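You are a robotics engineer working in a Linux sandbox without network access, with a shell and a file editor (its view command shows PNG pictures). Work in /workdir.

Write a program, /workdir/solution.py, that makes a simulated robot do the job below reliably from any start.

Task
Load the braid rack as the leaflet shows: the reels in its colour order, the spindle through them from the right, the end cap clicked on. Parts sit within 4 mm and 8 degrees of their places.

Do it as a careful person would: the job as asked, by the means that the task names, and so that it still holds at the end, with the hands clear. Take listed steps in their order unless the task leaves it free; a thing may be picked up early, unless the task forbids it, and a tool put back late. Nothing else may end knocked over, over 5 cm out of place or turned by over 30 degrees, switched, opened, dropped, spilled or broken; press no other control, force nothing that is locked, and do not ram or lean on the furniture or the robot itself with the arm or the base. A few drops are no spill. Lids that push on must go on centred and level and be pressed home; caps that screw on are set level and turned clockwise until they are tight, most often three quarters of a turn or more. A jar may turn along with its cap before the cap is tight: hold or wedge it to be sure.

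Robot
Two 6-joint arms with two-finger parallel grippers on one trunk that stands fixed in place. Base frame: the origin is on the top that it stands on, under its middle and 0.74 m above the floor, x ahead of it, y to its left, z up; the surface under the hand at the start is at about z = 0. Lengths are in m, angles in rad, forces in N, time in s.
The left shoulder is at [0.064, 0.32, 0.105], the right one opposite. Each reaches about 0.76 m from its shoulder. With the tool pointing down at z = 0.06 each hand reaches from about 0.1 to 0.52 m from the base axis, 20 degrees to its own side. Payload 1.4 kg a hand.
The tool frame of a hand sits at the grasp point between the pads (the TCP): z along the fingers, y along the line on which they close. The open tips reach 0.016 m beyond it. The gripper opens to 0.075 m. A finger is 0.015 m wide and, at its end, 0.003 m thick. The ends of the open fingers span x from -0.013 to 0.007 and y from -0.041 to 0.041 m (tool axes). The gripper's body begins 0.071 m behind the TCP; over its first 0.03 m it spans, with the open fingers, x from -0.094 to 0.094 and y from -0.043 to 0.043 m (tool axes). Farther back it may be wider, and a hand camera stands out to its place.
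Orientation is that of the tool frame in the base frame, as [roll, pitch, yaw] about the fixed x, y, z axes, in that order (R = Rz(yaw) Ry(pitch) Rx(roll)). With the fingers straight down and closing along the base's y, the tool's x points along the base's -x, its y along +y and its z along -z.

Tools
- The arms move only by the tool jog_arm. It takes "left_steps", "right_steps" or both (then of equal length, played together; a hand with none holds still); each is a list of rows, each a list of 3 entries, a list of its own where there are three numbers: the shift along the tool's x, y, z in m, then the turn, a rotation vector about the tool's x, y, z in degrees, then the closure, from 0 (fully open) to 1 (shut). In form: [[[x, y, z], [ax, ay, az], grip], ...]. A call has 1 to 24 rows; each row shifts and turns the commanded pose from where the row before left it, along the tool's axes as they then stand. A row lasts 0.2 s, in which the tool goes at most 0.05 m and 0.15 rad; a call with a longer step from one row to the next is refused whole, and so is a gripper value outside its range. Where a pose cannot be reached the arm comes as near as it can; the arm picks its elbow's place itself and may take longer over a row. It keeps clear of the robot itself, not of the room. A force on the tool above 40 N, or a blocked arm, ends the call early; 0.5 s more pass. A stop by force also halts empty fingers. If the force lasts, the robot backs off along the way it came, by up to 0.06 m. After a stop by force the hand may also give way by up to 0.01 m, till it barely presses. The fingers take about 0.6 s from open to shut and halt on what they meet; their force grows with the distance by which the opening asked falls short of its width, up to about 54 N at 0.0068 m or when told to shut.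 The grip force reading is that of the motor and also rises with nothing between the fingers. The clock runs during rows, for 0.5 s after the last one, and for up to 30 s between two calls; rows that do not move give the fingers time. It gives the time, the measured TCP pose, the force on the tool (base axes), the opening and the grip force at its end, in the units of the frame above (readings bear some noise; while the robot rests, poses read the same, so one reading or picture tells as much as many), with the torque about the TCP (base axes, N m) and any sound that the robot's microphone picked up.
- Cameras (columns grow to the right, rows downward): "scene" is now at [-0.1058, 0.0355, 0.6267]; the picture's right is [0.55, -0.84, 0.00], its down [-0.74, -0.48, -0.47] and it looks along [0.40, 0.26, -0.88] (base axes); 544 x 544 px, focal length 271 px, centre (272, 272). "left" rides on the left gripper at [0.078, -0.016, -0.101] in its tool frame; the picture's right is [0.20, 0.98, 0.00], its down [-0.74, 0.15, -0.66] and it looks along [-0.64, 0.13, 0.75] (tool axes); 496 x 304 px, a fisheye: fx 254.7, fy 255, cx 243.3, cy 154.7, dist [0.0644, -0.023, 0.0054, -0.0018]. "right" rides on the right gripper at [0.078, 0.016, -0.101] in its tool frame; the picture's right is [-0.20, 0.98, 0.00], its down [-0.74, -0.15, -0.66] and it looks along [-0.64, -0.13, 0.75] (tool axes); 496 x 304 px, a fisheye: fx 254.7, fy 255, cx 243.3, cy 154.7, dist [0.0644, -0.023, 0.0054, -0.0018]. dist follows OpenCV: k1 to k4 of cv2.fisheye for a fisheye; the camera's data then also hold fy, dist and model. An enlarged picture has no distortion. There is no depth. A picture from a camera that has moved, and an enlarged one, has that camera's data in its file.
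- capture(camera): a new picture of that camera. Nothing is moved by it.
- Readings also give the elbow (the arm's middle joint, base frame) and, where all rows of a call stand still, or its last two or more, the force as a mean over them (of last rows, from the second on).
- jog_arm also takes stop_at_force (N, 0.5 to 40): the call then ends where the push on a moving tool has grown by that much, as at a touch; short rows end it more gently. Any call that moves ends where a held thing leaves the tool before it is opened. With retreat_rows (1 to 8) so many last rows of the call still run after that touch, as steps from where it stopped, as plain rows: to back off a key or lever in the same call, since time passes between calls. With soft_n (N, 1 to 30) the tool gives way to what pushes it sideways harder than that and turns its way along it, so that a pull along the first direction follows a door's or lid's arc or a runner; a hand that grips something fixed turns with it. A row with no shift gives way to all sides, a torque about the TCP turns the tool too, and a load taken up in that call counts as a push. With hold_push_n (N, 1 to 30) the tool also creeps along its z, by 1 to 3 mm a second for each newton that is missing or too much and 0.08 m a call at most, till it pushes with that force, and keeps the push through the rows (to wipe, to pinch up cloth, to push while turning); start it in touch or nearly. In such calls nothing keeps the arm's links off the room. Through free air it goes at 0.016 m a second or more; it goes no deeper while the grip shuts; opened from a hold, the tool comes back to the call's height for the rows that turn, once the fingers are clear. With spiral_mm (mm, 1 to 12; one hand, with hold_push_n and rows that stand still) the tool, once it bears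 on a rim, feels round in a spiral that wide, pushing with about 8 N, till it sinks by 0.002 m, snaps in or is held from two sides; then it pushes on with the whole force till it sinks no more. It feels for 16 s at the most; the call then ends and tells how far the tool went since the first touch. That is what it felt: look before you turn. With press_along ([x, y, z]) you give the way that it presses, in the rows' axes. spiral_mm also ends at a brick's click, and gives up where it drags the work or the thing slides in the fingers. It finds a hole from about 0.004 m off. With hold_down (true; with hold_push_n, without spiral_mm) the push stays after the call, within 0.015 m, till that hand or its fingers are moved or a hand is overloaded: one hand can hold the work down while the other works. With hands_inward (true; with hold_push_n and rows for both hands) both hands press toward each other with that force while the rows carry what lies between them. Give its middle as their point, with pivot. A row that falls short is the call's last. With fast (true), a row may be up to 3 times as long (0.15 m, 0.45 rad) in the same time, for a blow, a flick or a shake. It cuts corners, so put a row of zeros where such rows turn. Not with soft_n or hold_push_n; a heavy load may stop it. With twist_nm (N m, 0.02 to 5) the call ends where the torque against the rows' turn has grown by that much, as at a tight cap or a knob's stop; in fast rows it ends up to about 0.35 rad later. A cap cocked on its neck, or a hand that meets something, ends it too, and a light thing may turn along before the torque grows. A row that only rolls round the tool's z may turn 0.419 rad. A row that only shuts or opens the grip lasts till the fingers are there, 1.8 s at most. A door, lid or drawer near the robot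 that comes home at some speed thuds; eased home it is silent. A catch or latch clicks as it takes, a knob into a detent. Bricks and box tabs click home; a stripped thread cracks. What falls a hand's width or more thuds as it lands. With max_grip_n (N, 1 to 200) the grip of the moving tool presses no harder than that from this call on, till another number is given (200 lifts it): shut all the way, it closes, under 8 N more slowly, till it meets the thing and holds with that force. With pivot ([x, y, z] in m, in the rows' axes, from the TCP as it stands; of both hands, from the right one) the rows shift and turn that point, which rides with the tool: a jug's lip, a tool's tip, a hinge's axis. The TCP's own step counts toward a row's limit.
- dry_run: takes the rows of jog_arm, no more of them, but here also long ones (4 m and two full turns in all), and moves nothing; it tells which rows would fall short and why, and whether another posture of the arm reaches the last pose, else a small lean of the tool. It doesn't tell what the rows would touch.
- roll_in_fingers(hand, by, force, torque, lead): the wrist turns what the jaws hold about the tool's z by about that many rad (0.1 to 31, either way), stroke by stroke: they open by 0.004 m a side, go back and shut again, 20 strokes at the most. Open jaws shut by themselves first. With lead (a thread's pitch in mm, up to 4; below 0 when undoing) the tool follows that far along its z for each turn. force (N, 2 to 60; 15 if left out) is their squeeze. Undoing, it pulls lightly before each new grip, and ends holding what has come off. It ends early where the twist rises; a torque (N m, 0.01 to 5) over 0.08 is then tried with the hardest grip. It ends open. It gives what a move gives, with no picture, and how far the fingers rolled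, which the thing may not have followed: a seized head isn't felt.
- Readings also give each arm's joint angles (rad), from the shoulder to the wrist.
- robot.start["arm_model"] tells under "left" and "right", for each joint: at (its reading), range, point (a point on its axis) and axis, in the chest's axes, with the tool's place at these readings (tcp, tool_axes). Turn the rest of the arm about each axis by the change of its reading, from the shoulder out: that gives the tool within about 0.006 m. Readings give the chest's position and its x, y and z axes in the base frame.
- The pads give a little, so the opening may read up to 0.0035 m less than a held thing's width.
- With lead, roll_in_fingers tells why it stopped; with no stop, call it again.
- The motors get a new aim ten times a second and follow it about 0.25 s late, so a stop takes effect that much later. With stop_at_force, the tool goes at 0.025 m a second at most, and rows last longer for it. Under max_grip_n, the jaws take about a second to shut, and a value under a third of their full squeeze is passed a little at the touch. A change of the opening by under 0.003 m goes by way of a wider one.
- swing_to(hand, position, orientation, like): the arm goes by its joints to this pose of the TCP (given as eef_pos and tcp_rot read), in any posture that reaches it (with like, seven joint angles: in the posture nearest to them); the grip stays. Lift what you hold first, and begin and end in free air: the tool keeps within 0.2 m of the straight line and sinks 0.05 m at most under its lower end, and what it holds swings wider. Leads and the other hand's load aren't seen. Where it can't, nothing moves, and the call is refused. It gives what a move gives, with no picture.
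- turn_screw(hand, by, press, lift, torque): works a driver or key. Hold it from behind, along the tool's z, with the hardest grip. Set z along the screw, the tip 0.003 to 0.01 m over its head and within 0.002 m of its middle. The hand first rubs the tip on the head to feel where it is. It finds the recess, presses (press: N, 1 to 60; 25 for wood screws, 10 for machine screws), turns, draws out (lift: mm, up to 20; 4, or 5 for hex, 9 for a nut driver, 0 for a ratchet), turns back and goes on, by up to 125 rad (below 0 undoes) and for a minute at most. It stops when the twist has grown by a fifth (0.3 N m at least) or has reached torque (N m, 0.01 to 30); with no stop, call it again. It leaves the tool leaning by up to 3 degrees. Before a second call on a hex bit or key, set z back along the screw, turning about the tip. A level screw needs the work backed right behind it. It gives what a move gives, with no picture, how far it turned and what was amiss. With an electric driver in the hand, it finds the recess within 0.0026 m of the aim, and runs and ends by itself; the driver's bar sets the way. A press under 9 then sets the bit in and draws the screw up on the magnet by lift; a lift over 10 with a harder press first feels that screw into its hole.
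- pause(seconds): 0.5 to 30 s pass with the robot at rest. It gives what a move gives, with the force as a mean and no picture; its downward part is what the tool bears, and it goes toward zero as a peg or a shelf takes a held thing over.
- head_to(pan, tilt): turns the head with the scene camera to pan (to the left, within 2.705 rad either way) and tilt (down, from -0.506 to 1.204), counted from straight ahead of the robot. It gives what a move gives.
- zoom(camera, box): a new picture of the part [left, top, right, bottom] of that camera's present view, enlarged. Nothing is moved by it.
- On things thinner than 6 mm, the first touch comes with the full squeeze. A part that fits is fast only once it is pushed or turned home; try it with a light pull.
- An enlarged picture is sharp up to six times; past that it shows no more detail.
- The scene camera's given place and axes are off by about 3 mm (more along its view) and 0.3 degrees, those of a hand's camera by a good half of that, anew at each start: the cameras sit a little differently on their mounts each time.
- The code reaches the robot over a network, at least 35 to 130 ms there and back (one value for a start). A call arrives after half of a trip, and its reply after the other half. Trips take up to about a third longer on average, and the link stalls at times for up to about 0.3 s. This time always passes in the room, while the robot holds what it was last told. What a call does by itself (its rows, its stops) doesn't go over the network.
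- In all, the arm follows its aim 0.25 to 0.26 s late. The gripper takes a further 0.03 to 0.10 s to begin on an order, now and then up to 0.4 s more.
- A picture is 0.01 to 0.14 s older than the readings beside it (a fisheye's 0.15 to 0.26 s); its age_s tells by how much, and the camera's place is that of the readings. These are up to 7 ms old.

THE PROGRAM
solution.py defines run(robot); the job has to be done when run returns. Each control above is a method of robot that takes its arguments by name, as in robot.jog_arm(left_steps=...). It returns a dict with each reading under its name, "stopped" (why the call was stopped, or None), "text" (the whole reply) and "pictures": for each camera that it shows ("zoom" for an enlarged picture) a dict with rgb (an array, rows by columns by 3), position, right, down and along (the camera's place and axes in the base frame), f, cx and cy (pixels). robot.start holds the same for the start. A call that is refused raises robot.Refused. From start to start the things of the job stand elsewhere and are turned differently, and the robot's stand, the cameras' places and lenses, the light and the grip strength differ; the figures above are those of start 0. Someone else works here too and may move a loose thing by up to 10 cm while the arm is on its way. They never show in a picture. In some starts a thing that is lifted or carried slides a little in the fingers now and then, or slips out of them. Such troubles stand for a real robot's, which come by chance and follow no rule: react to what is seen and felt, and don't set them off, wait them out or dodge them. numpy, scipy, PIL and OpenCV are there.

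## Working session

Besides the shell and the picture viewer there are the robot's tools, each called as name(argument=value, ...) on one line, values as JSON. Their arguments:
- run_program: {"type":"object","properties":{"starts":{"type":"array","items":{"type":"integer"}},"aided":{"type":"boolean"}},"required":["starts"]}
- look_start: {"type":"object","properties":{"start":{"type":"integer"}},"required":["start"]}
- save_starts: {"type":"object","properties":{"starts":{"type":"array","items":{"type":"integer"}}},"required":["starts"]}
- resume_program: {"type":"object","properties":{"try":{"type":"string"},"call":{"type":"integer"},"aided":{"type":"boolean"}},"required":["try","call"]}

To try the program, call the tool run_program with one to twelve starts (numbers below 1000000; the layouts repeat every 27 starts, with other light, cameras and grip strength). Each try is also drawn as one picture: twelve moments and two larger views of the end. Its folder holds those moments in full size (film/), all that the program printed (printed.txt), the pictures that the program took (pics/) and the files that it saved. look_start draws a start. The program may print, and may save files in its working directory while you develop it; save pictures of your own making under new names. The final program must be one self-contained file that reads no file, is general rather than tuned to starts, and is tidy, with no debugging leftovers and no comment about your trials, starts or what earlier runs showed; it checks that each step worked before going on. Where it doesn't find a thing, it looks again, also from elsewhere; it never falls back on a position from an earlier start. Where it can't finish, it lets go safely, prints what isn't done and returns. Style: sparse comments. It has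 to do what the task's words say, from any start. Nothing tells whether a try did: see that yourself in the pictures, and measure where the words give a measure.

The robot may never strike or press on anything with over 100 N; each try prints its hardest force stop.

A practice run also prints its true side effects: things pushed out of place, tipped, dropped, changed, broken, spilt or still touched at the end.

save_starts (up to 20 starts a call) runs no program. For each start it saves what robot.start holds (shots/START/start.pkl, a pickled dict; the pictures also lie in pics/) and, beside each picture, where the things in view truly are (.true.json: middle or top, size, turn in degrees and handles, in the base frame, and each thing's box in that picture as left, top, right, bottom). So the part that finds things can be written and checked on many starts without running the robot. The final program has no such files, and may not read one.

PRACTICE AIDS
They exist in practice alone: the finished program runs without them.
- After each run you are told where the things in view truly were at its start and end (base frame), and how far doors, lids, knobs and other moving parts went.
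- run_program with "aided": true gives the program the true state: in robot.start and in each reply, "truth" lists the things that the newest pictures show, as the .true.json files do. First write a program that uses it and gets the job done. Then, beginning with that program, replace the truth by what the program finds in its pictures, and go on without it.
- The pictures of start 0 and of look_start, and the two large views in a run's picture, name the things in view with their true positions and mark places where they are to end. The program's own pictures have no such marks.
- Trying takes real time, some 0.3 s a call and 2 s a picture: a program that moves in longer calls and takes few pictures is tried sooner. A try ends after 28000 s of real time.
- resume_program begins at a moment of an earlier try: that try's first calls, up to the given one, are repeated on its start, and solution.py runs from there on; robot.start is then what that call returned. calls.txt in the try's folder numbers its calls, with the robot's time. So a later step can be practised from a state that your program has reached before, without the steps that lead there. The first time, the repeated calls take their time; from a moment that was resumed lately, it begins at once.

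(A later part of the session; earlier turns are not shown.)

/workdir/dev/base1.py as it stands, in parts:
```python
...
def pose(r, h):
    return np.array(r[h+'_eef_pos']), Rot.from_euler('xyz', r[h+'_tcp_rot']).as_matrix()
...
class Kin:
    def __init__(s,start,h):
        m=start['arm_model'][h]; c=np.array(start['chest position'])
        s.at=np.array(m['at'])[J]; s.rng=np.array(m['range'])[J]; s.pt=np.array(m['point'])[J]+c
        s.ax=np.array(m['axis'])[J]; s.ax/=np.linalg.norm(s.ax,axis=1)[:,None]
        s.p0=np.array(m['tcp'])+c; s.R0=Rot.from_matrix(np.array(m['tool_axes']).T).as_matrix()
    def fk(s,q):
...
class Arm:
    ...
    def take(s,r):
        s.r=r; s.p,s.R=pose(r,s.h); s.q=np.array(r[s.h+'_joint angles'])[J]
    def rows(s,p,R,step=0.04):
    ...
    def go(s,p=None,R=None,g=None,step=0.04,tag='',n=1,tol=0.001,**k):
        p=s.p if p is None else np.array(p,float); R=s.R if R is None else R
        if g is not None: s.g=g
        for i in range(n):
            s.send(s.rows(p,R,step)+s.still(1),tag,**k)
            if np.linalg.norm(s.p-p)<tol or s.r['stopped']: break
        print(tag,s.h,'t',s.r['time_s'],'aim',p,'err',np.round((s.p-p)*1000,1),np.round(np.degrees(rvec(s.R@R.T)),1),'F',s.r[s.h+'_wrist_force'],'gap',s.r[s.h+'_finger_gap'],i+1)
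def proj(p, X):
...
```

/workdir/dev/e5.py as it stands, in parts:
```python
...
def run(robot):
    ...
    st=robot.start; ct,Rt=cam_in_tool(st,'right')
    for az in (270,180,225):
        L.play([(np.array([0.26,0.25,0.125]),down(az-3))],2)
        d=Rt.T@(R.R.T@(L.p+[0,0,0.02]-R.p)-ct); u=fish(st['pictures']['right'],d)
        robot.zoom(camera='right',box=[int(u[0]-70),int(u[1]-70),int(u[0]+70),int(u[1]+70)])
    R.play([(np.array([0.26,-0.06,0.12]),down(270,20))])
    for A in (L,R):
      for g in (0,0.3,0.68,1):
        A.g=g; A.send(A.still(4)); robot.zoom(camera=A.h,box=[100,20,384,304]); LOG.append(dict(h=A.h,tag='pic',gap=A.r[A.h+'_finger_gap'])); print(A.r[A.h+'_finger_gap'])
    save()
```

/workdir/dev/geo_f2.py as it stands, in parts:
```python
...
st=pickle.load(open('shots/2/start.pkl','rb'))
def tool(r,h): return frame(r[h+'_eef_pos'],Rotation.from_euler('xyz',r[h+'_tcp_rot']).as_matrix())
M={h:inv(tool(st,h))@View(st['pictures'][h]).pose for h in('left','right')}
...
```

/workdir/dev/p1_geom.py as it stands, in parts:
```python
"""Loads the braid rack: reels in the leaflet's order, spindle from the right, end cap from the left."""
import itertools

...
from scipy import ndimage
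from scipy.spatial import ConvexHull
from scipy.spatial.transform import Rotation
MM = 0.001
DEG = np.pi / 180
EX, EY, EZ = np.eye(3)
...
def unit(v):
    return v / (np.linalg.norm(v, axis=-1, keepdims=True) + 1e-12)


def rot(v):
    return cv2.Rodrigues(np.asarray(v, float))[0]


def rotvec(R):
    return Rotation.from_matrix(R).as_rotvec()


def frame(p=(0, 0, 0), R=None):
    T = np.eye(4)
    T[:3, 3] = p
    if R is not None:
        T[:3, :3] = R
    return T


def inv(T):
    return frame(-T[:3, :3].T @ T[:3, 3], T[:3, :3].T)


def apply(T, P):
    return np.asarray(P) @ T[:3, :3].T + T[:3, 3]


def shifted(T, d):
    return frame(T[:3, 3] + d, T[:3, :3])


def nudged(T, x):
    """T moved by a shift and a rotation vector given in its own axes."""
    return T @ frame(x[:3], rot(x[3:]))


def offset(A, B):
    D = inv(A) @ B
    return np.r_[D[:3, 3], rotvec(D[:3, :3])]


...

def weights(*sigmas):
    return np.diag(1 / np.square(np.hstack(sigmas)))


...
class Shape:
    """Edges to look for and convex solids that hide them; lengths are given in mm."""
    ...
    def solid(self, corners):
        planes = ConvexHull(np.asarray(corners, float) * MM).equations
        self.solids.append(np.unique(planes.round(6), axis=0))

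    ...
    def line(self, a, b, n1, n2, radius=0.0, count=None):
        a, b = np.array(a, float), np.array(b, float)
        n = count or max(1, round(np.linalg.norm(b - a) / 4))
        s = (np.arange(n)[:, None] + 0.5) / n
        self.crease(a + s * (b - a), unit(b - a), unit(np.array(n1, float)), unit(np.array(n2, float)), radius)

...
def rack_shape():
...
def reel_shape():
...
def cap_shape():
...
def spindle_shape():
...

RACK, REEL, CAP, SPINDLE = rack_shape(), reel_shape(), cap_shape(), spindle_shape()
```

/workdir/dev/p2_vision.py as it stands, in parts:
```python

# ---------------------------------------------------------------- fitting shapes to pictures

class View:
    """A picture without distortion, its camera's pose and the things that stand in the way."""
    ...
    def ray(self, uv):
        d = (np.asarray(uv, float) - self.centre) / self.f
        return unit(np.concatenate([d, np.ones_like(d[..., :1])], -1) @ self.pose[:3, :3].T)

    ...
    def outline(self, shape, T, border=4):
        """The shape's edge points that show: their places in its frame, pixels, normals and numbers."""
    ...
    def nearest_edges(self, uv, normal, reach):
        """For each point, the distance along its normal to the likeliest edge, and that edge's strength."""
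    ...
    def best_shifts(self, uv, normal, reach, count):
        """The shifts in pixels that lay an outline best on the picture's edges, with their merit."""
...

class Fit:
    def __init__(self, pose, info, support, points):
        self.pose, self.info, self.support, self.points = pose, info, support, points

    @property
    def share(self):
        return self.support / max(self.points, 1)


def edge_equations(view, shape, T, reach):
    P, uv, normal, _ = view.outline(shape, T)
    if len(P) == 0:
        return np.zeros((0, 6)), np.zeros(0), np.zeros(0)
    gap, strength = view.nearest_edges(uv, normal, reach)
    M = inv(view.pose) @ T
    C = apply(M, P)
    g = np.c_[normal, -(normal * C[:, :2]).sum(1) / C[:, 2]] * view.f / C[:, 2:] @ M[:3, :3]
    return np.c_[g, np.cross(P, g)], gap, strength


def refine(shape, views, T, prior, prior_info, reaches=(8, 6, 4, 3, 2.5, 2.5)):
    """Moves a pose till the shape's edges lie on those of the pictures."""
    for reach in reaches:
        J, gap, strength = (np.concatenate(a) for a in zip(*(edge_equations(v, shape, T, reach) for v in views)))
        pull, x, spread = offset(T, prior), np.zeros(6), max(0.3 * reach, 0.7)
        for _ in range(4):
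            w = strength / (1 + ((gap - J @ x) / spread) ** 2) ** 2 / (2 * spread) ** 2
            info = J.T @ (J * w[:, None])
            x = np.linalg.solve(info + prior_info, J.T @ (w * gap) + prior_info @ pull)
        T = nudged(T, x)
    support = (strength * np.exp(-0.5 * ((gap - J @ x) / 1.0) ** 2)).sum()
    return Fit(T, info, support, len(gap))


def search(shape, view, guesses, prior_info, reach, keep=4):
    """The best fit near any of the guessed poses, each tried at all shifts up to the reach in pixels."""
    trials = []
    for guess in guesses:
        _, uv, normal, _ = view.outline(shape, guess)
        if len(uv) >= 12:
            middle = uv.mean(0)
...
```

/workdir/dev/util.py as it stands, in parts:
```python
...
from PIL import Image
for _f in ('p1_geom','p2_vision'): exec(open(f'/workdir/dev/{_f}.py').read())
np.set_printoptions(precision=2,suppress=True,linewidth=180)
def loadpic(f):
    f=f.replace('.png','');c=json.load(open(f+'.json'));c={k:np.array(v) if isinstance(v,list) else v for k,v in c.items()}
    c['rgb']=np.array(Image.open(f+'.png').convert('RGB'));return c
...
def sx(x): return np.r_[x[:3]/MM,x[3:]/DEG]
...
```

View /workdir/m.png

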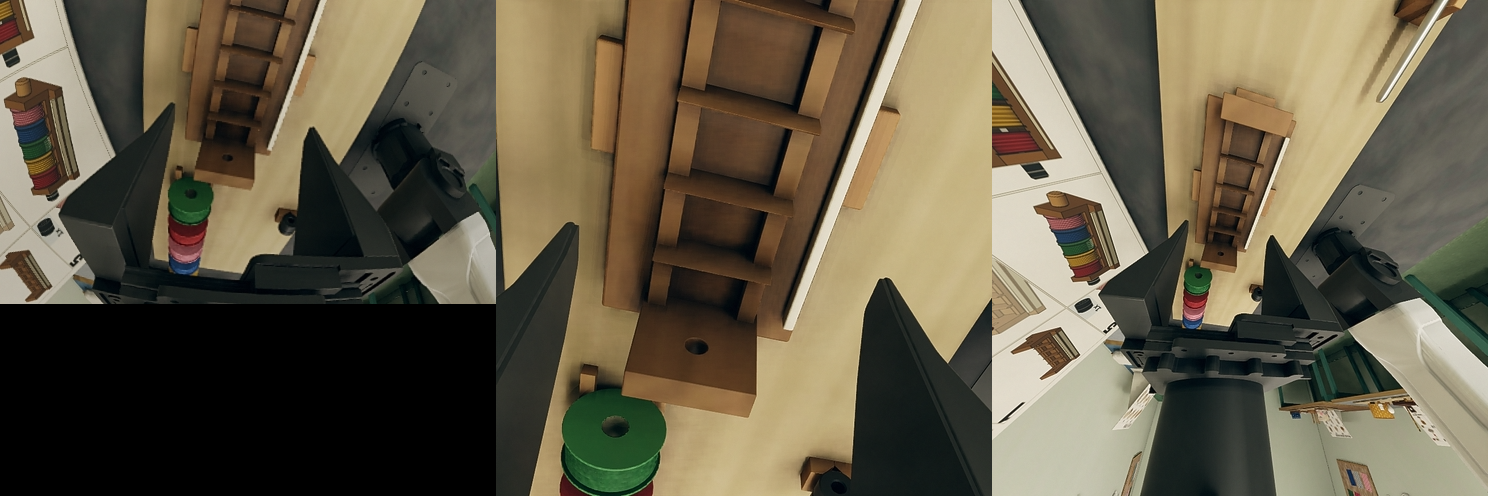

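```bash
cd /workdir && python3 - <<'E'
s=open('dev/p1_geom.py').read()
s=s.replace('''def weights(*sigmas):
    return np.diag(1 / np.square(np.hstack(sigmas)))
''','''def spread(shift_mm, turn_deg):
    """Covariance of a pose, in its own axes."""
    return np.diag(np.square(np.r_[np.ones(3) * shift_mm * MM, np.ones(3) * turn_deg * DEG]))


def weights(*sigmas):
    return np.diag(1 / np.square(np.hstack(sigmas)))
''')
s=s.replace('''RACK, REEL, CAP, SPINDLE = rack_shape(), reel_shape(), cap_shape(), spindle_shape()''','''def hand_shape(gap):
    """The fingers and the gripper's body, in the tool frame."""
    s = Shape()
    for k in (-1, 1):
        def at(x, thick, z):
            return x, k * (gap / MM / 2 + thick), z
        out = k * EY
        s.line(at(-8, 0, 14), at(-42.5, 1.3, -28), -out, (-1, 0, 1), count=14)
        s.line(at(-4.4, 0, 16), at(5.2, 0, 16), -out, EZ, count=3)
        s.line(at(6.7, 0.5, 16), at(6.7, 2.5, 16), EZ, EX, count=2)
        s.line(at(6.7, 3.1, 14), at(7, 7.5, -11.3), out, EX, count=10)
        s.line(at(7, 7.5, -11.3), at(7.3, 23.4, -50), out, EX, count=12)
        knee = [at(6.7, 1, -11.3), at(6.7, 7.2, -11.3), at(-28, 1.2, -11.3), at(-28, 3, -11.3)]
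        s.solid(knee + [at(x, t, 15.7) for x in (-5.9, 6.4) for t in (0.3, 2.5)])
        s.solid(knee + [at(x, t, -64) for x in (-70, 7) for t in (2, 24)] + [at(7, 23, -50)])
    s.solid(list(itertools.product((-94, 12), (-48, 48), (-140, -63))))
    return s


RACK, REEL, CAP, SPINDLE = rack_shape(), reel_shape(), cap_shape(), spindle_shape()''')
open('dev/p1_geom.py','w').write(s)
s=open('dev/p2_vision.py').read()
i=s.index('class Fit:')
s=s[:i]+'''class Fit:
    """A shape's pose as pictures show it; support counts the edge points that were found where they belong."""

    def __init__(self, pose, info=np.zeros((6, 6)), support=0.0, points=0, surprise=0.0):
        self.pose, self.info, self.support, self.surprise = pose, info, support, surprise
        self.share = support / max(points, 1)
        self.merit = support * self.share * (1 - min(surprise / 200, 0.5))


def edge_equations(view, shape, T, reach):
    P, uv, normal, _ = view.outline(shape, T)
    if len(P) == 0:
        return np.zeros((0, 6)), np.zeros(0), np.zeros(0)
    gap, strength = view.nearest_edges(uv, normal, reach)
    M = inv(view.pose) @ T
    C = apply(M, P)
    g = np.c_[normal, -(normal * C[:, :2]).sum(1) / C[:, 2]] * view.f / C[:, 2:] @ M[:3, :3]
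    return np.c_[g, np.cross(P, g)], gap, strength


def refine(shape, views, T, guess, doubt, reaches=(8, 6, 4, 3, 2.5, 2.5)):
    """Moves a pose from T till the shape's edges lie on the pictures'; doubt is the guess's covariance."""
    trust = np.linalg.inv(doubt)
    for reach in reaches:
        J, gap, strength = (np.concatenate(a) for a in zip(*(edge_equations(v, shape, T, reach) for v in views)))
        pull, x, width = offset(T, guess), np.zeros(6), max(0.3 * reach, 0.7)
        for _ in range(4):
            w = strength / (1 + ((gap - J @ x) / width) ** 2) ** 2 / (2 * width) ** 2
            info = J.T @ (J * w[:, None])
            x = np.linalg.solve(info + trust, J.T @ (w * gap) + trust @ pull)
        T = nudged(T, x)
    support = (strength * np.exp(-0.5 * (gap - J @ x) ** 2)).sum()
    return Fit(T, info, support, len(gap), offset(guess, T) @ trust @ offset(guess, T))


def search(shape, views, guesses, doubt, samples=12, keep=4, kicks=4):
    """The best fit within the doubt of any of the guesses."""
    view, rng, trials = views[0], np.random.default_rng(0), []
    eye, root = view.pose[:3, 3], np.linalg.cholesky(doubt)
    for guess in guesses:
        far = np.linalg.norm(guess[:3, 3] - eye)
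        reach = min(4 + 3 * np.sqrt(np.linalg.eigvalsh(doubt[:3, :3])[-1]) * view.f / far, 0.4 * view.size)
        for k in range(samples):
            T = nudged(guess, root @ rng.normal(size=6) * (k > 0))
            T[:3, 3] = eye + unit(guess[:3, 3] - eye) * np.linalg.norm(T[:3, 3] - eye)
            _, uv, normal, _ = view.outline(shape, T)
            for merit, shift in view.best_shifts(uv, normal, reach, 2) if len(uv) >= 12 else ():
                middle = uv.mean(0)
                trials.append((merit, shifted(T, (view.ray(middle + shift) - view.ray(middle)) * far), guess))
    trials = sorted(trials, key=lambda t: -t[0])[:keep] + [(0, guesses[0], guesses[0])]
    best, guess = max(((refine(shape, views, T, g, doubt), g) for _, T, g in trials), key=lambda f: f[0].merit)
    for _ in range(kicks):
        loose = np.linalg.cholesky(np.linalg.inv(best.info / (best.support + 1) + np.linalg.inv(doubt)))
        fit = refine(shape, views, nudged(best.pose, loose @ rng.normal(size=6)), guess, doubt, (6, 4, 3, 2.5, 2.5))
        best = max(best, fit, key=lambda f: f.merit)
    return best
'''
open('dev/p2_vision.py','w').write(s)
E
cat > dev/p3_arm.py <<'E'


# ---------------------------------------------------------------- arms

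class Trouble(Exception):
    """A step that did not work."""


class Arm:
    """An arm whose poses are true ones: what its readings are off by is learnt from its camera."""

    # The errors: joint offsets, joint play, the camera's mount, and the scene camera's frame.
    OFFSET, PLAY, MOUNT, WORLD = (slice(k, k + 6) for k in (0, 6, 12, 18))
    PLAY_SIZE = 0.3 * DEG

    def __init__(self, robot, side):
        self.robot, self.side, start = robot, side, robot.start
        model = start['arm_model'][side]
        chest = frame(start['chest position'], np.transpose(start['chest axes']))
        self.real = np.linalg.norm(model['axis'], axis=1) > 0.5
        self.at, self.limits = np.array(model['at'])[self.real], np.array(model['range'])[self.real].T
        self.pivots = apply(chest, model['point'])[self.real]
        self.axes = unit(model['axis'] @ chest[:3, :3].T)[self.real]
        self.home = chest @ frame(model['tcp'], Rotation.from_matrix(np.transpose(model['tool_axes'])).as_matrix())
        self.errors = np.zeros(24)
        self.doubt = block_diag(np.eye(6) * (2 * DEG) ** 2, np.eye(6) * self.PLAY_SIZE ** 2,
                                spread(1.8, 0.2), spread(3, 0.4))
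        self.q, self.grip, self.held = self.at, 0.0, None
        self.take(start)
        self.command = self.read
        self.lens = start['pictures'][side]
        self.mount = inv(self.read) @ View(self.lens).pose

    def take(self, reply):
        q = np.array(reply[self.side + '_joint angles'])[self.real]
        travel = np.abs(q - self.q)
        kept = np.ones(24)
        kept[self.PLAY] = np.exp(-travel / 0.05)
        fresh = (1 - kept ** 2) * self.PLAY_SIZE ** 2
        fresh[self.OFFSET] = (0.4 * DEG) ** 2 * travel.max()
        self.errors, self.doubt = self.errors * kept, self.doubt * np.outer(kept, kept) + np.diag(fresh)
        self.q, self.reply = q, reply
        self.read = frame(reply[self.side + '_eef_pos'],
                          Rotation.from_euler('xyz', reply[self.side + '_tcp_rot']).as_matrix())
        self.gap, self.force = reply[self.side + '_finger_gap'], np.array(reply[self.side + '_wrist_force'])

    def forward(self, q):
        """The tool's pose at these joint angles, and its Jacobian."""
        T, lines = np.eye(4), []
        for pivot, axis, angle in zip(self.pivots, self.axes, q - self.at):
            lines.append((apply(T, pivot), T[:3, :3] @ axis))
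            R = rot(axis * angle)
            T = T @ frame(pivot - R @ pivot, R)
        T = T @ self.home
        pivots, axes = np.swapaxes(lines, 0, 1)
        return T, np.c_[np.cross(axes, T[:3, 3] - pivots), axes].T

    def true_pose(self, q, errors=None):
        errors = self.errors if errors is None else errors
        return nudged(np.eye(4), errors[self.WORLD]) @ self.forward(q + errors[self.OFFSET] + errors[self.PLAY])[0]

    def solve(self, goal):
        """The joint readings for a true pose, and how far they stay from their limits (below 0: out of reach)."""
        goal = inv(nudged(np.eye(4), self.errors[self.WORLD])) @ goal
        bearing = [np.arctan2(*(T[1::-1, 3] - self.pivots[0, 1::-1])) for T in (goal, self.home)]
        q = np.r_[self.at[0] + (bearing[0] - bearing[1]) * self.axes[0, 2], self.at[1:5], 0]
        for _ in range(40):
            T, J = self.forward(q)
            miss = np.r_[goal[:3, 3] - T[:3, 3], rotvec(goal[:3, :3] @ T[:3, :3].T)]
            if np.abs(miss).max() < 2e-5:
                break
            step = np.linalg.solve(J.T @ J + 1e-5 * np.eye(6), J.T @ miss)
            q = q + step * min(1, 0.5 / np.abs(step).max())
        q = q - self.errors[self.OFFSET] - self.errors[self.PLAY]
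        return q, min((q - self.limits[0]).min(), (self.limits[1] - q).min()) - 10 * np.abs(miss).max()

    @property
    def tool(self):
        return self.true_pose(self.q) @ inv(self.forward(self.q)[0]) @ self.read

    @property
    def camera(self):
        return self.tool @ nudged(self.mount, self.errors[self.MOUNT])

    def rows(self, aims, pace):
        """Rows that take the commanded pose through the aims, given as the readings would give them."""
        rows = []
        for aim in aims:
            x = offset(self.command, aim)
            n = int(max(np.linalg.norm(x[:3]) / pace, np.linalg.norm(x[3:]) / min(5 * pace, 0.14))) + 1
            rows += [[(rot(-x[3:] * k / n) @ x[:3] / n).tolist(), (x[3:] / n / DEG).tolist(), self.grip]
                     for k in range(n)]
            self.command = aim
        return rows

    def play(self, aims, pace=0.035, rest=1, **options):
        """Goes through the aims; tells whether it got to their end."""
        rows = self.rows(aims + [aims[-1]] * rest, pace)
        for k in range(0, len(rows), 24):
            reply = self.robot.jog_arm(**{self.side + '_steps': rows[k:k + 24]}, **options)
            self.take(reply)
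            if reply['stopped'] or re.search('short|out of reach', reply['text']):
                self.command = self.read
                return False
        return True

    def aim(self, goal):
        return self.forward(np.clip(self.solve(goal)[0], self.limits[0] + 0.025, self.limits[1] - 0.025))[0]

    def move(self, goal, pace=0.035, **options):
        return self.play([self.aim(goal)], pace, **options)

    def travel(self, goal):
        """Swings over to a far pose by the joints, its height changing evenly."""
        q, z = self.solve(goal)[0], self.tool[2, 3]
        n, aims = int(np.abs(q - self.q).max() / 0.12) + 1, []
        for s in np.arange(1, n + 1) / n:
            T = self.true_pose(self.q + s * (q - self.q))
            T[2, 3] = z + s * (goal[2, 3] - z)
            aims.append(self.aim(T))
        return self.play(aims, 0.045)

    def miss(self, goal, point=(0, 0, 0)):
        """How far a point that rides on the tool is from where the goal would have it."""
        return apply(goal, point) - apply(self.tool, point)

    def settle(self, goal, within=1 * MM, point=(0, 0, 0), tries=5):
        """Works against the joints' friction till the tool is at the goal."""
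        for _ in range(tries):
            x = offset(self.tool, goal)
            if np.linalg.norm(self.miss(goal, point)) < within and np.linalg.norm(x[3:]) < 0.6 * DEG:
                return True
            self.play([nudged(self.command, 0.75 * x)])
        return np.linalg.norm(self.miss(goal, point)) < within

    def set_grip(self, gap, **options):
        self.grip = float(np.clip(1 - gap / 0.0752, 0, 1))
        self.play([self.command], **options)

    def look(self, points, border=6):
        """An enlarged picture that holds the points, as far as the camera's view does."""
        C = apply(inv(self.camera), points)
        across = np.hypot(C[:, 0], C[:, 1]) + 1e-9
        angle = np.arctan2(across, C[:, 2]).clip(0, 1.2)
        angle *= np.polyval(np.r_[self.lens['dist'][::-1], 1], angle ** 2)
        uv = C[:, :2] * (angle / across)[:, None] * self.lens['f'] + (self.lens['cx'], self.lens['cy'])
        view = zoom(self.robot, self.side, uv, border, self.lens['rgb'].shape)
        view.pose = self.camera
        view.screens = [(hand_shape(self.gap), self.tool, 1.5 * MM)]
        return view

    def seeming(self, pose, on_tool=False):
        """How a thing's pose, as the camera shows it, changes with each of the errors."""
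        def camera(errors):
            return (self.tool if on_tool else self.true_pose(self.q, errors)) @ nudged(self.mount, errors[self.MOUNT])
        now = camera(self.errors)
        return np.transpose([offset(pose, now @ inv(camera(self.errors + d)) @ pose) / 1e-5 for d in np.eye(24) * 1e-5])

    def learn(self, H, doubt, pose, fit):
        """Kalman step: a thing at this pose was seen at the fit's."""
        gain = self.doubt @ H.T
        self.errors = self.errors + gain @ np.linalg.solve(doubt, offset(pose, fit.pose))
        self.doubt = self.doubt - gain @ fit.info @ np.linalg.inv(np.eye(6) + doubt @ fit.info) @ gain.T
        self.doubt = (self.doubt + self.doubt.T) / 2

    def calibrate(self, view, shape, pose, on_tool=False, least=0.5):
        """Corrects the arm's errors and the view's pose by a thing whose pose is known."""
        H = self.seeming(pose, on_tool)
        doubt = H @ self.doubt @ H.T + spread(0.25, 0.15)
        rough = np.sqrt(np.trace(doubt[3:, 3:])) > 2 * DEG
        fit = search(shape, [view], [pose], doubt, *((60, 10, 10) if rough else (6, 3, 3)))
        if fit.share < least or fit.support < 25:
            return False
        self.learn(H, doubt, pose, fit)
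        view.pose = self.camera
        view.screens[0] = (view.screens[0][0], self.tool, 1.5 * MM)
        return True


def zoom(robot, camera, uv, border, shape):
    """The enlarged square of a camera's view that holds the pixels."""
    size = np.array(shape[1::-1])
    low, high = uv.min(0).clip(0, size), uv.max(0).clip(0, size)
    half = np.clip((high - low).max() / 2 + border, size.max() / 12, size.min() / 2)
    middle = np.clip((low + high) / 2, half, size - half)
    box = np.r_[middle - half, middle + half].round().astype(int).tolist()
    return View(robot.zoom(camera=camera, box=box)['pictures']['zoom'])
E
sed -i 's/^import itertools/import itertools\nimport re/; s/^from scipy.spatial import ConvexHull/from scipy.linalg import block_diag\nfrom scipy.spatial import ConvexHull/' dev/p1_geom.py
sed -i "s/('p1_geom','p2_vision')/('p1_geom','p2_vision','p3_arm')/" dev/util.py
cat > dev/cal3.py <<'E'
exec(open('/workdir/dev/util.py').read())
import time
T0=frame((.259,.25,.012));out={}
class Rb: pass
_search=search
def search(*a,**k):
    global last
    last=_search(*a,**k);return last
for s in map(int,sys.argv[1:]):
    d=f'runs/007_start{s}';L=pickle.load(open(d+'/log.pkl','rb'));fs=iter(sorted(glob.glob(d+'/pics/*zoom.png')))
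    rb=Rb();rb.start=pickle.load(open(f'shots/{s}/start.pkl','rb'));A={h:Arm(rb,h) for h in('left','right')};O=[]
    for l in L:
        a=A[l['h']]
        if l['tag']!='pic':
            qp=a.q.copy();a.take(l['r']);a.dq=a.q-qp;continue
        v=View(loadpic(next(fs)));v.pose=a.camera;v.screens=[(hand_shape(a.gap),a.tool,1.5*MM)];p0=v.pose;t=time.time();tl=a.tool
        ok=a.calibrate(v,RACK,T0)
        print(s,l['h'],ok,f'{last.share:.2f} {last.support:.0f} {last.surprise:.1f} {time.time()-t:.1f}s',sx(offset(tl,a.tool)))
        O.append(dict(h=l['h'],q=a.q.copy(),dq=a.dq,read=a.read,cam=T0@inv(last.pose)@p0,share=last.share,info=last.info,mount=a.mount))
    for h in A:print(h,A[h].errors[:6]/DEG,sx(A[h].errors[12:18]),sx(A[h].errors[18:]))
    pickle.dump(O,open(f'dev/cal3_{s}.pkl','wb'))
E
export OMP_NUM_THREADS=1; (python3 dev/cal3.py 1 > /tmp/c1.txt & python3 dev/cal3.py 2 3 > /tmp/c2.txt; wait); cat /tmp/c1.txt; grep -v True /tmp/c2.txt
```

```text
1 left True 0.74 380 1.7 3.7s [-0.04 -0.55  1.25 -2.12  1.26 -1.07]
1 left True 0.77 369 3.6 0.7s [-0.85  1.63  3.86 -0.47  0.13 -0.44]
1 left True 0.74 372 3.2 0.7s [-0.97  1.37  0.49 -0.18 -0.3   0.12]
1 left True 0.78 377 1.4 0.7s [-0.41 -0.73 -0.56  0.17 -0.22 -0.33]
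1 left True 0.80 379 4.3 0.7s [ 1.31 -0.42 -0.07  0.1   0.1   0.32]
1 left True 0.79 366 0.6 0.7s [ 0.11  0.29 -0.08 -0.01 -0.07  0.07]
1 left True 0.75 383 0.8 0.6s [ 0.26  0.11 -0.91  0.15 -0.23  0.26]
1 left True 0.72 375 1.5 0.6s [ 0.99  1.73  1.75 -0.46  0.41  0.3 ]
1 left True 0.72 368 0.8 0.6s [ 0.44 -1.08 -2.05  0.56 -0.08  0.04]
1 left True 0.73 369 1.6 0.8s [-1.02  0.33  0.63 -0.29  0.02 -0.64]
1 left True 0.72 362 0.3 0.6s [ 0.09  0.47 -0.04 -0.08  0.03  0.03]
1 left True 0.72 361 3.7 0.7s [-0.25 -0.71 -0.04  0.14 -0.03  0.09]
1 left True 0.75 350 1.4 0.6s [ 0.73 -0.7  -0.54  0.44  0.26  0.32]
1 left True 0.79 332 1.3 0.6s [-0.46 -0.63 -0.81  0.22  0.29 -0.67]
1 left True 0.80 353 1.7 0.5s [ 0.76  1.02 -0.28 -0.2   0.03  0.47]
1 left True 0.79 388 0.8 0.7s [-0.15 -0.64 -0.78  0.19  0.09  0.1 ]
1 left True 0.77 384 1.9 0.8s [ 0.02  0.98  0.21 -0.25  0.06 -0.12]
1 left True 0.73 389 0.8 0.7s [ 0.23 -0.1  -0.16 -0.02  0.03 -0.03]
1 left True 0.70 351 1.2 0.8s [-0.53 -0.04  0.12 -0.08 -0.18 -0.18]
1 left True 0.73 407 1.2 0.9s [ 0.68  0.01  1.35 -0.07  0.04  0.15]
1 right True 0.75 394 1.7 4.5s [11.62 -3.11  3.76 -1.16  2.27 -0.75]
1 right True 0.78 410 1.9 0.8s [-2.35 -1.46  0.25  0.44 -0.55  0.27]
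1 right True 0.75 387 3.0 0.7s [ 3.67  1.12 -0.41 -0.1   0.91 -0.05]
1 right True 0.77 361 1.2 0.8s [ 0.48 -2.57 -3.46  0.66 -0.1   0.16]
1 right True 0.78 362 2.6 0.7s [ 0.26  0.66  0.11 -0.17  0.07 -0.2 ]
1 right True 0.76 365 0.3 0.7s [ 0.15 -0.07 -0.79  0.04 -0.03 -0.03]
1 right True 0.73 381 2.2 0.7s [-0.53  2.1   1.87 -0.51 -0.02 -0.59]
1 right True 0.78 385 1.0 0.6s [ 1.57 -0.68  0.49  0.16  0.38  0.37]
1 right True 0.77 342 1.8 0.7s [ 0.77 -1.81 -2.56  0.54  0.07  0.46]
1 right True 0.77 348 2.3 0.8s [-1.47  0.57  0.95 -0.18 -0.25 -0.72]
1 right True 0.77 352 0.5 0.7s [ 0.61  0.85  0.75 -0.18  0.16  0.04]
1 right True 0.75 299 1.1 0.6s [ 2.04  1.39  0.78 -0.31  0.42  0.32]
1 right True 0.74 347 1.6 0.7s [ 0.19  0.31 -0.22 -0.28 -0.12 -0.33]
1 right True 0.75 284 1.7 0.6s [-1.81  1.11  0.55 -0.34 -0.38 -0.27]
1 right True 0.77 404 3.6 0.7s [-0.18 -1.37 -0.53  0.42 -0.06  0.8 ]
1 right True 0.80 400 2.6 0.6s [ 0.78  1.56 -0.54 -0.19  0.17 -0.17]
1 right True 0.79 394 0.6 0.6s [ 0.27 -0.35 -0.19  0.06  0.05  0.15]
1 right True 0.77 393 0.3 0.6s [ 0.38  0.52  0.13 -0.13  0.04  0.03]
1 right True 0.76 425 1.9 0.7s [-0.87  2.15  1.07 -0.36 -0.16 -0.52]
1 right True 0.77 307 3.4 0.5s [ 4.29 -2.14  0.38  0.27  0.88  0.65]
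left [-1.39 -0.08  0.86  1.06 -1.33  0.47] [-1.22 -0.55 -0.56  0.02  0.04  0.08] [ 4.49  0.91  0.39  0.21  0.18 -0.36]
right [-0.91  0.44  0.85  1.28 -1.14 -1.56] [ 0.25  0.36 -0.19  0.09  0.09  0.05] [ 0.57 -2.61  0.26 -0.2  -0.05 -0.02]
left [-1.44 -0.41  1.09  1.11 -1.39 -1.46] [-1.56  0.49  0.63  0.03 -0.02  0.06] [ 4.86 -0.08  0.12  0.23  0.35 -0.41]
right [ 0.83  0.32 -0.1  -1.23  0.59 -0.89] [ 0.87  0.34  1.14  0.13 -0.   -0.04] [-2.04 -1.66 -1.08 -0.27 -0.35 -0.19]
left [-0.59 -0.69  1.14 -2.13 -0.96  0.95] [0.11 0.65 0.08 0.03 0.05 0.03] [-3.71 -1.1  -0.64  0.13 -0.17  0.34]
right [ 0.25  0.05 -0.27 -0.33 -0.28  2.06] [ 0.7  -0.38 -0.73  0.09  0.03  0.02] [-2.14 -3.3  -0.32 -0.11 -0.14 -0.25]
```

```bash
cd /workdir && cat > dev/cal4.py <<'E'
exec(open('/workdir/dev/util.py').read())
from scipy.optimize import least_squares
class Rb: pass
for s in (1,2,3):
    rb=Rb();rb.start=pickle.load(open(f'shots/{s}/start.pkl','rb'));OO=pickle.load(open(f'dev/cal3_{s}.pkl','rb'))
    for h in('left','right'):
        a=Arm(rb,h);O=[o for o in OO if o['h']==h]
        st=np.zeros(6)
        for o in O:
            st=np.clip(st+o['dq']/(0.3*DEG),-1,1);o['s']=st
            T,J=a.forward(o['q']);hand=apply(T,[0,0,-.1]);Jh=J[:3]+np.cross(J[3:].T,hand-T[:3,3]).T
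            o['g']=-Jh[2]*10
        def res(x,use,full=False):
            r=[]
            for o in O:
                dq=x[:6]+use[0]*x[6:12]*o['s']+use[1]*x[12:18]*o['g']
                T=nudged(np.eye(4),use[2]*x[24:30]*np.r_[[MM]*3,[DEG]*3])@a.forward(o['q']+dq*DEG)[0]@inv(a.forward(o['q'])[0])@o['read']
                Tm=o['cam']@inv(nudged(o['mount'],x[18:24]*np.r_[[MM]*3,[DEG]*3]))
                e=np.r_[(Tm[:3,3]-T[:3,3])/MM,rotvec(Tm[:3,:3]@T[:3,:3].T)/DEG]
                r.append(np.r_[e,np.linalg.solve(a.forward(o['q'])[1],e*np.r_[[MM]*3,[DEG]*3])/DEG] if full else e/[.5,.5,.5,.15,.15,.15])
            return np.array(r) if full else np.r_[np.hstack(r),x[:6]/3,x[6:12]/.5,x[12:18]/1,x[18:21]/1.5,x[21:24]/.2,x[24:27]/3,x[27:]/.3]
        print(s,h)
        for use in((0,0,0),(1,0,0),(0,1,0),(0,0,1),(1,1,0),(1,1,1)):
            r=least_squares(res,np.zeros(30),args=(use,));E=res(r.x,use,True)
            print('  ',use,f'{r.cost:.0f}',E.std(0))
        print('   dq',r.x[:6],'back',r.x[6:12],'flex',r.x[12:18],'\n   mount',r.x[18:24],'world',r.x[24:])
E
python3 dev/cal4.py
```

```text
1 left
   (0, 0, 0) 181 [0.8  0.86 0.93 0.18 0.2  0.29 0.29 0.26 0.28 0.29 0.21 0.42]
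   (1, 0, 0) 144 [0.66 0.73 0.9  0.18 0.17 0.23 0.24 0.26 0.26 0.26 0.19 0.34]
   (0, 1, 0) 147 [0.53 0.87 0.65 0.22 0.21 0.28 0.31 0.25 0.25 0.29 0.22 0.44]
   (0, 0, 1) 88 [0.43 0.45 0.4  0.16 0.15 0.28 0.2  0.09 0.08 0.15 0.17 0.28]
   (1, 1, 0) 105 [0.38 0.74 0.57 0.2  0.15 0.21 0.26 0.25 0.24 0.26 0.2  0.35]
   (1, 1, 1) 54 [0.3  0.41 0.29 0.14 0.11 0.2  0.17 0.09 0.08 0.12 0.16 0.18]
   dq [-1.16  1.73  0.89  0.83 -1.26  0.48] back [-0.09  0.03  0.03 -0.08 -0.14 -0.22] flex [ 0.   -0.72 -0.03  0.2  -1.07 -0.51] 
   mount [-0.2  -1.22 -1.36  0.11  0.03  0.04] world [ 5.9   3.78 -0.89  0.58 -0.14 -0.26]
1 right
   (0, 0, 0) 238 [0.91 0.86 1.08 0.3  0.14 0.39 0.11 0.25 0.52 0.51 0.21 0.33]
   (1, 0, 0) 147 [0.82 0.83 0.99 0.23 0.13 0.19 0.12 0.13 0.34 0.35 0.18 0.2 ]
   (0, 1, 0) 214 [0.91 0.83 1.05 0.26 0.12 0.38 0.1  0.19 0.46 0.44 0.19 0.33]
   (0, 0, 1) 198 [0.69 0.75 0.76 0.31 0.12 0.39 0.08 0.3  0.46 0.45 0.19 0.35]
   (1, 1, 0) 116 [0.8  0.72 0.9  0.17 0.08 0.18 0.11 0.12 0.35 0.32 0.13 0.18]
   (1, 1, 1) 85 [0.6  0.72 0.45 0.16 0.08 0.18 0.09 0.12 0.21 0.19 0.11 0.18]
   dq [-0.66  0.37 -0.98 -0.11 -1.84 -1.  ] back [ 0.01 -0.02  0.12 -0.12 -0.16 -0.31] flex [ 0.    0.14  0.75  1.34 -1.37  0.08] 
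   mount [ 1.76  0.56 -0.83  0.37 -0.   -0.09] world [ 5.59 -8.03  2.12 -0.34 -0.68  0.2 ]
2 left
   (0, 0, 0) 316 [1.05 0.94 0.98 0.26 0.2  0.53 0.32 0.26 0.27 0.31 0.29 0.62]
   (1, 0, 0) 218 [0.75 0.89 0.93 0.25 0.16 0.37 0.3  0.27 0.25 0.26 0.26 0.44]
   (0, 1, 0) 270 [0.75 0.97 0.63 0.28 0.21 0.52 0.35 0.25 0.24 0.3  0.31 0.65]
   (0, 0, 1) 208 [0.71 0.57 0.39 0.25 0.16 0.52 0.21 0.09 0.07 0.16 0.27 0.5 ]
   (1, 1, 0) 162 [0.38 0.93 0.51 0.24 0.13 0.35 0.31 0.23 0.22 0.25 0.24 0.44]
   (1, 1, 1) 108 [0.41 0.58 0.28 0.2  0.12 0.34 0.2  0.1  0.07 0.11 0.21 0.28]
   dq [-1.5   1.47  0.75  1.38 -0.79 -1.63] back [-0.03  0.05  0.05 -0.11 -0.28 -0.39] flex [-0.   -0.66  0.07  0.25 -1.43 -0.72] 
   mount [-0.65 -0.21  0.26  0.13 -0.2  -0.13] world [ 6.94  0.31 -0.63  0.33 -0.17 -0.34]
2 right
   (0, 0, 0) 244 [0.81 0.8  1.46 0.26 0.12 0.36 0.12 0.19 0.54 0.47 0.24 0.36]
   (1, 0, 0) 143 [0.67 0.57 1.25 0.13 0.1  0.27 0.11 0.16 0.42 0.33 0.19 0.29]
   (0, 1, 0) 230 [0.84 0.74 1.34 0.26 0.13 0.36 0.12 0.23 0.57 0.47 0.21 0.35]
   (0, 0, 1) 174 [0.77 0.73 0.68 0.25 0.11 0.36 0.11 0.21 0.33 0.33 0.2  0.34]
   (1, 1, 0) 119 [0.68 0.53 1.01 0.13 0.1  0.25 0.1  0.16 0.42 0.35 0.16 0.27]
   (1, 1, 1) 84 [0.67 0.55 0.47 0.11 0.09 0.24 0.09 0.1  0.19 0.17 0.13 0.25]
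   dq [ 0.61  0.16  1.11 -2.23 -0.19 -0.89] back [-0.04 -0.03  0.08 -0.16 -0.19 -0.26] flex [-0.    0.14 -0.24  0.27 -1.19  0.29] 
   mount [ 1.69  1.48  0.49  0.4   0.01 -0.08] world [-0.31 -5.11  0.77 -0.35 -0.89 -0.06]
3 left
   (0, 0, 0) 134 [0.43 0.69 0.49 0.24 0.21 0.28 0.27 0.36 0.29 0.21 0.2  0.3 ]
   (1, 0, 0) 108 [0.39 0.68 0.43 0.25 0.19 0.2  0.29 0.36 0.3  0.22 0.21 0.25]
   (0, 1, 0) 124 [0.36 0.68 0.51 0.22 0.18 0.28 0.27 0.28 0.26 0.19 0.21 0.31]
   (0, 0, 1) 73 [0.3  0.41 0.3  0.17 0.1  0.28 0.18 0.08 0.08 0.1  0.18 0.27]
   (1, 1, 0) 95 [0.3  0.68 0.51 0.2  0.16 0.19 0.27 0.28 0.27 0.2  0.18 0.24]
   (1, 1, 1) 43 [0.21 0.35 0.18 0.15 0.08 0.19 0.16 0.09 0.08 0.08 0.15 0.16]
   dq [-0.61  0.61  1.78 -2.49 -0.78  1.04] back [-0.07  0.01 -0.   -0.05 -0.18 -0.22] flex [-0.   -0.41 -0.24 -0.02 -0.63 -0.42] 
   mount [ 0.61  0.63  0.33  0.13  0.04 -0.01] world [-4.52  0.27 -0.04  0.36 -0.43  0.25]
3 right
   (0, 0, 0) 157 [0.75 0.68 1.07 0.19 0.15 0.27 0.11 0.2  0.46 0.36 0.21 0.26]
   (1, 0, 0) 124 [0.74 0.69 1.01 0.14 0.14 0.19 0.11 0.14 0.37 0.27 0.19 0.18]
   (0, 1, 0) 151 [0.78 0.67 0.98 0.2  0.15 0.27 0.1  0.27 0.53 0.39 0.18 0.25]
   (0, 0, 1) 114 [0.66 0.53 0.65 0.18 0.12 0.27 0.09 0.17 0.21 0.22 0.15 0.25]
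   (1, 1, 0) 108 [0.78 0.71 0.81 0.12 0.12 0.18 0.1  0.22 0.44 0.29 0.16 0.16]
   (1, 1, 1) 72 [0.66 0.54 0.38 0.11 0.1  0.18 0.08 0.13 0.21 0.16 0.13 0.15]
   dq [ 0.18  0.46  0.26 -1.76 -0.89  2.35] back [-0.01 -0.06  0.05 -0.08 -0.09 -0.2 ] flex [-0.    0.08 -0.16  0.57 -0.57  0.02] 
   mount [ 1.49  0.36 -2.43  0.49 -0.03 -0.09] world [-0.66 -8.68  2.34 -0.37 -0.6  -0.12]
```

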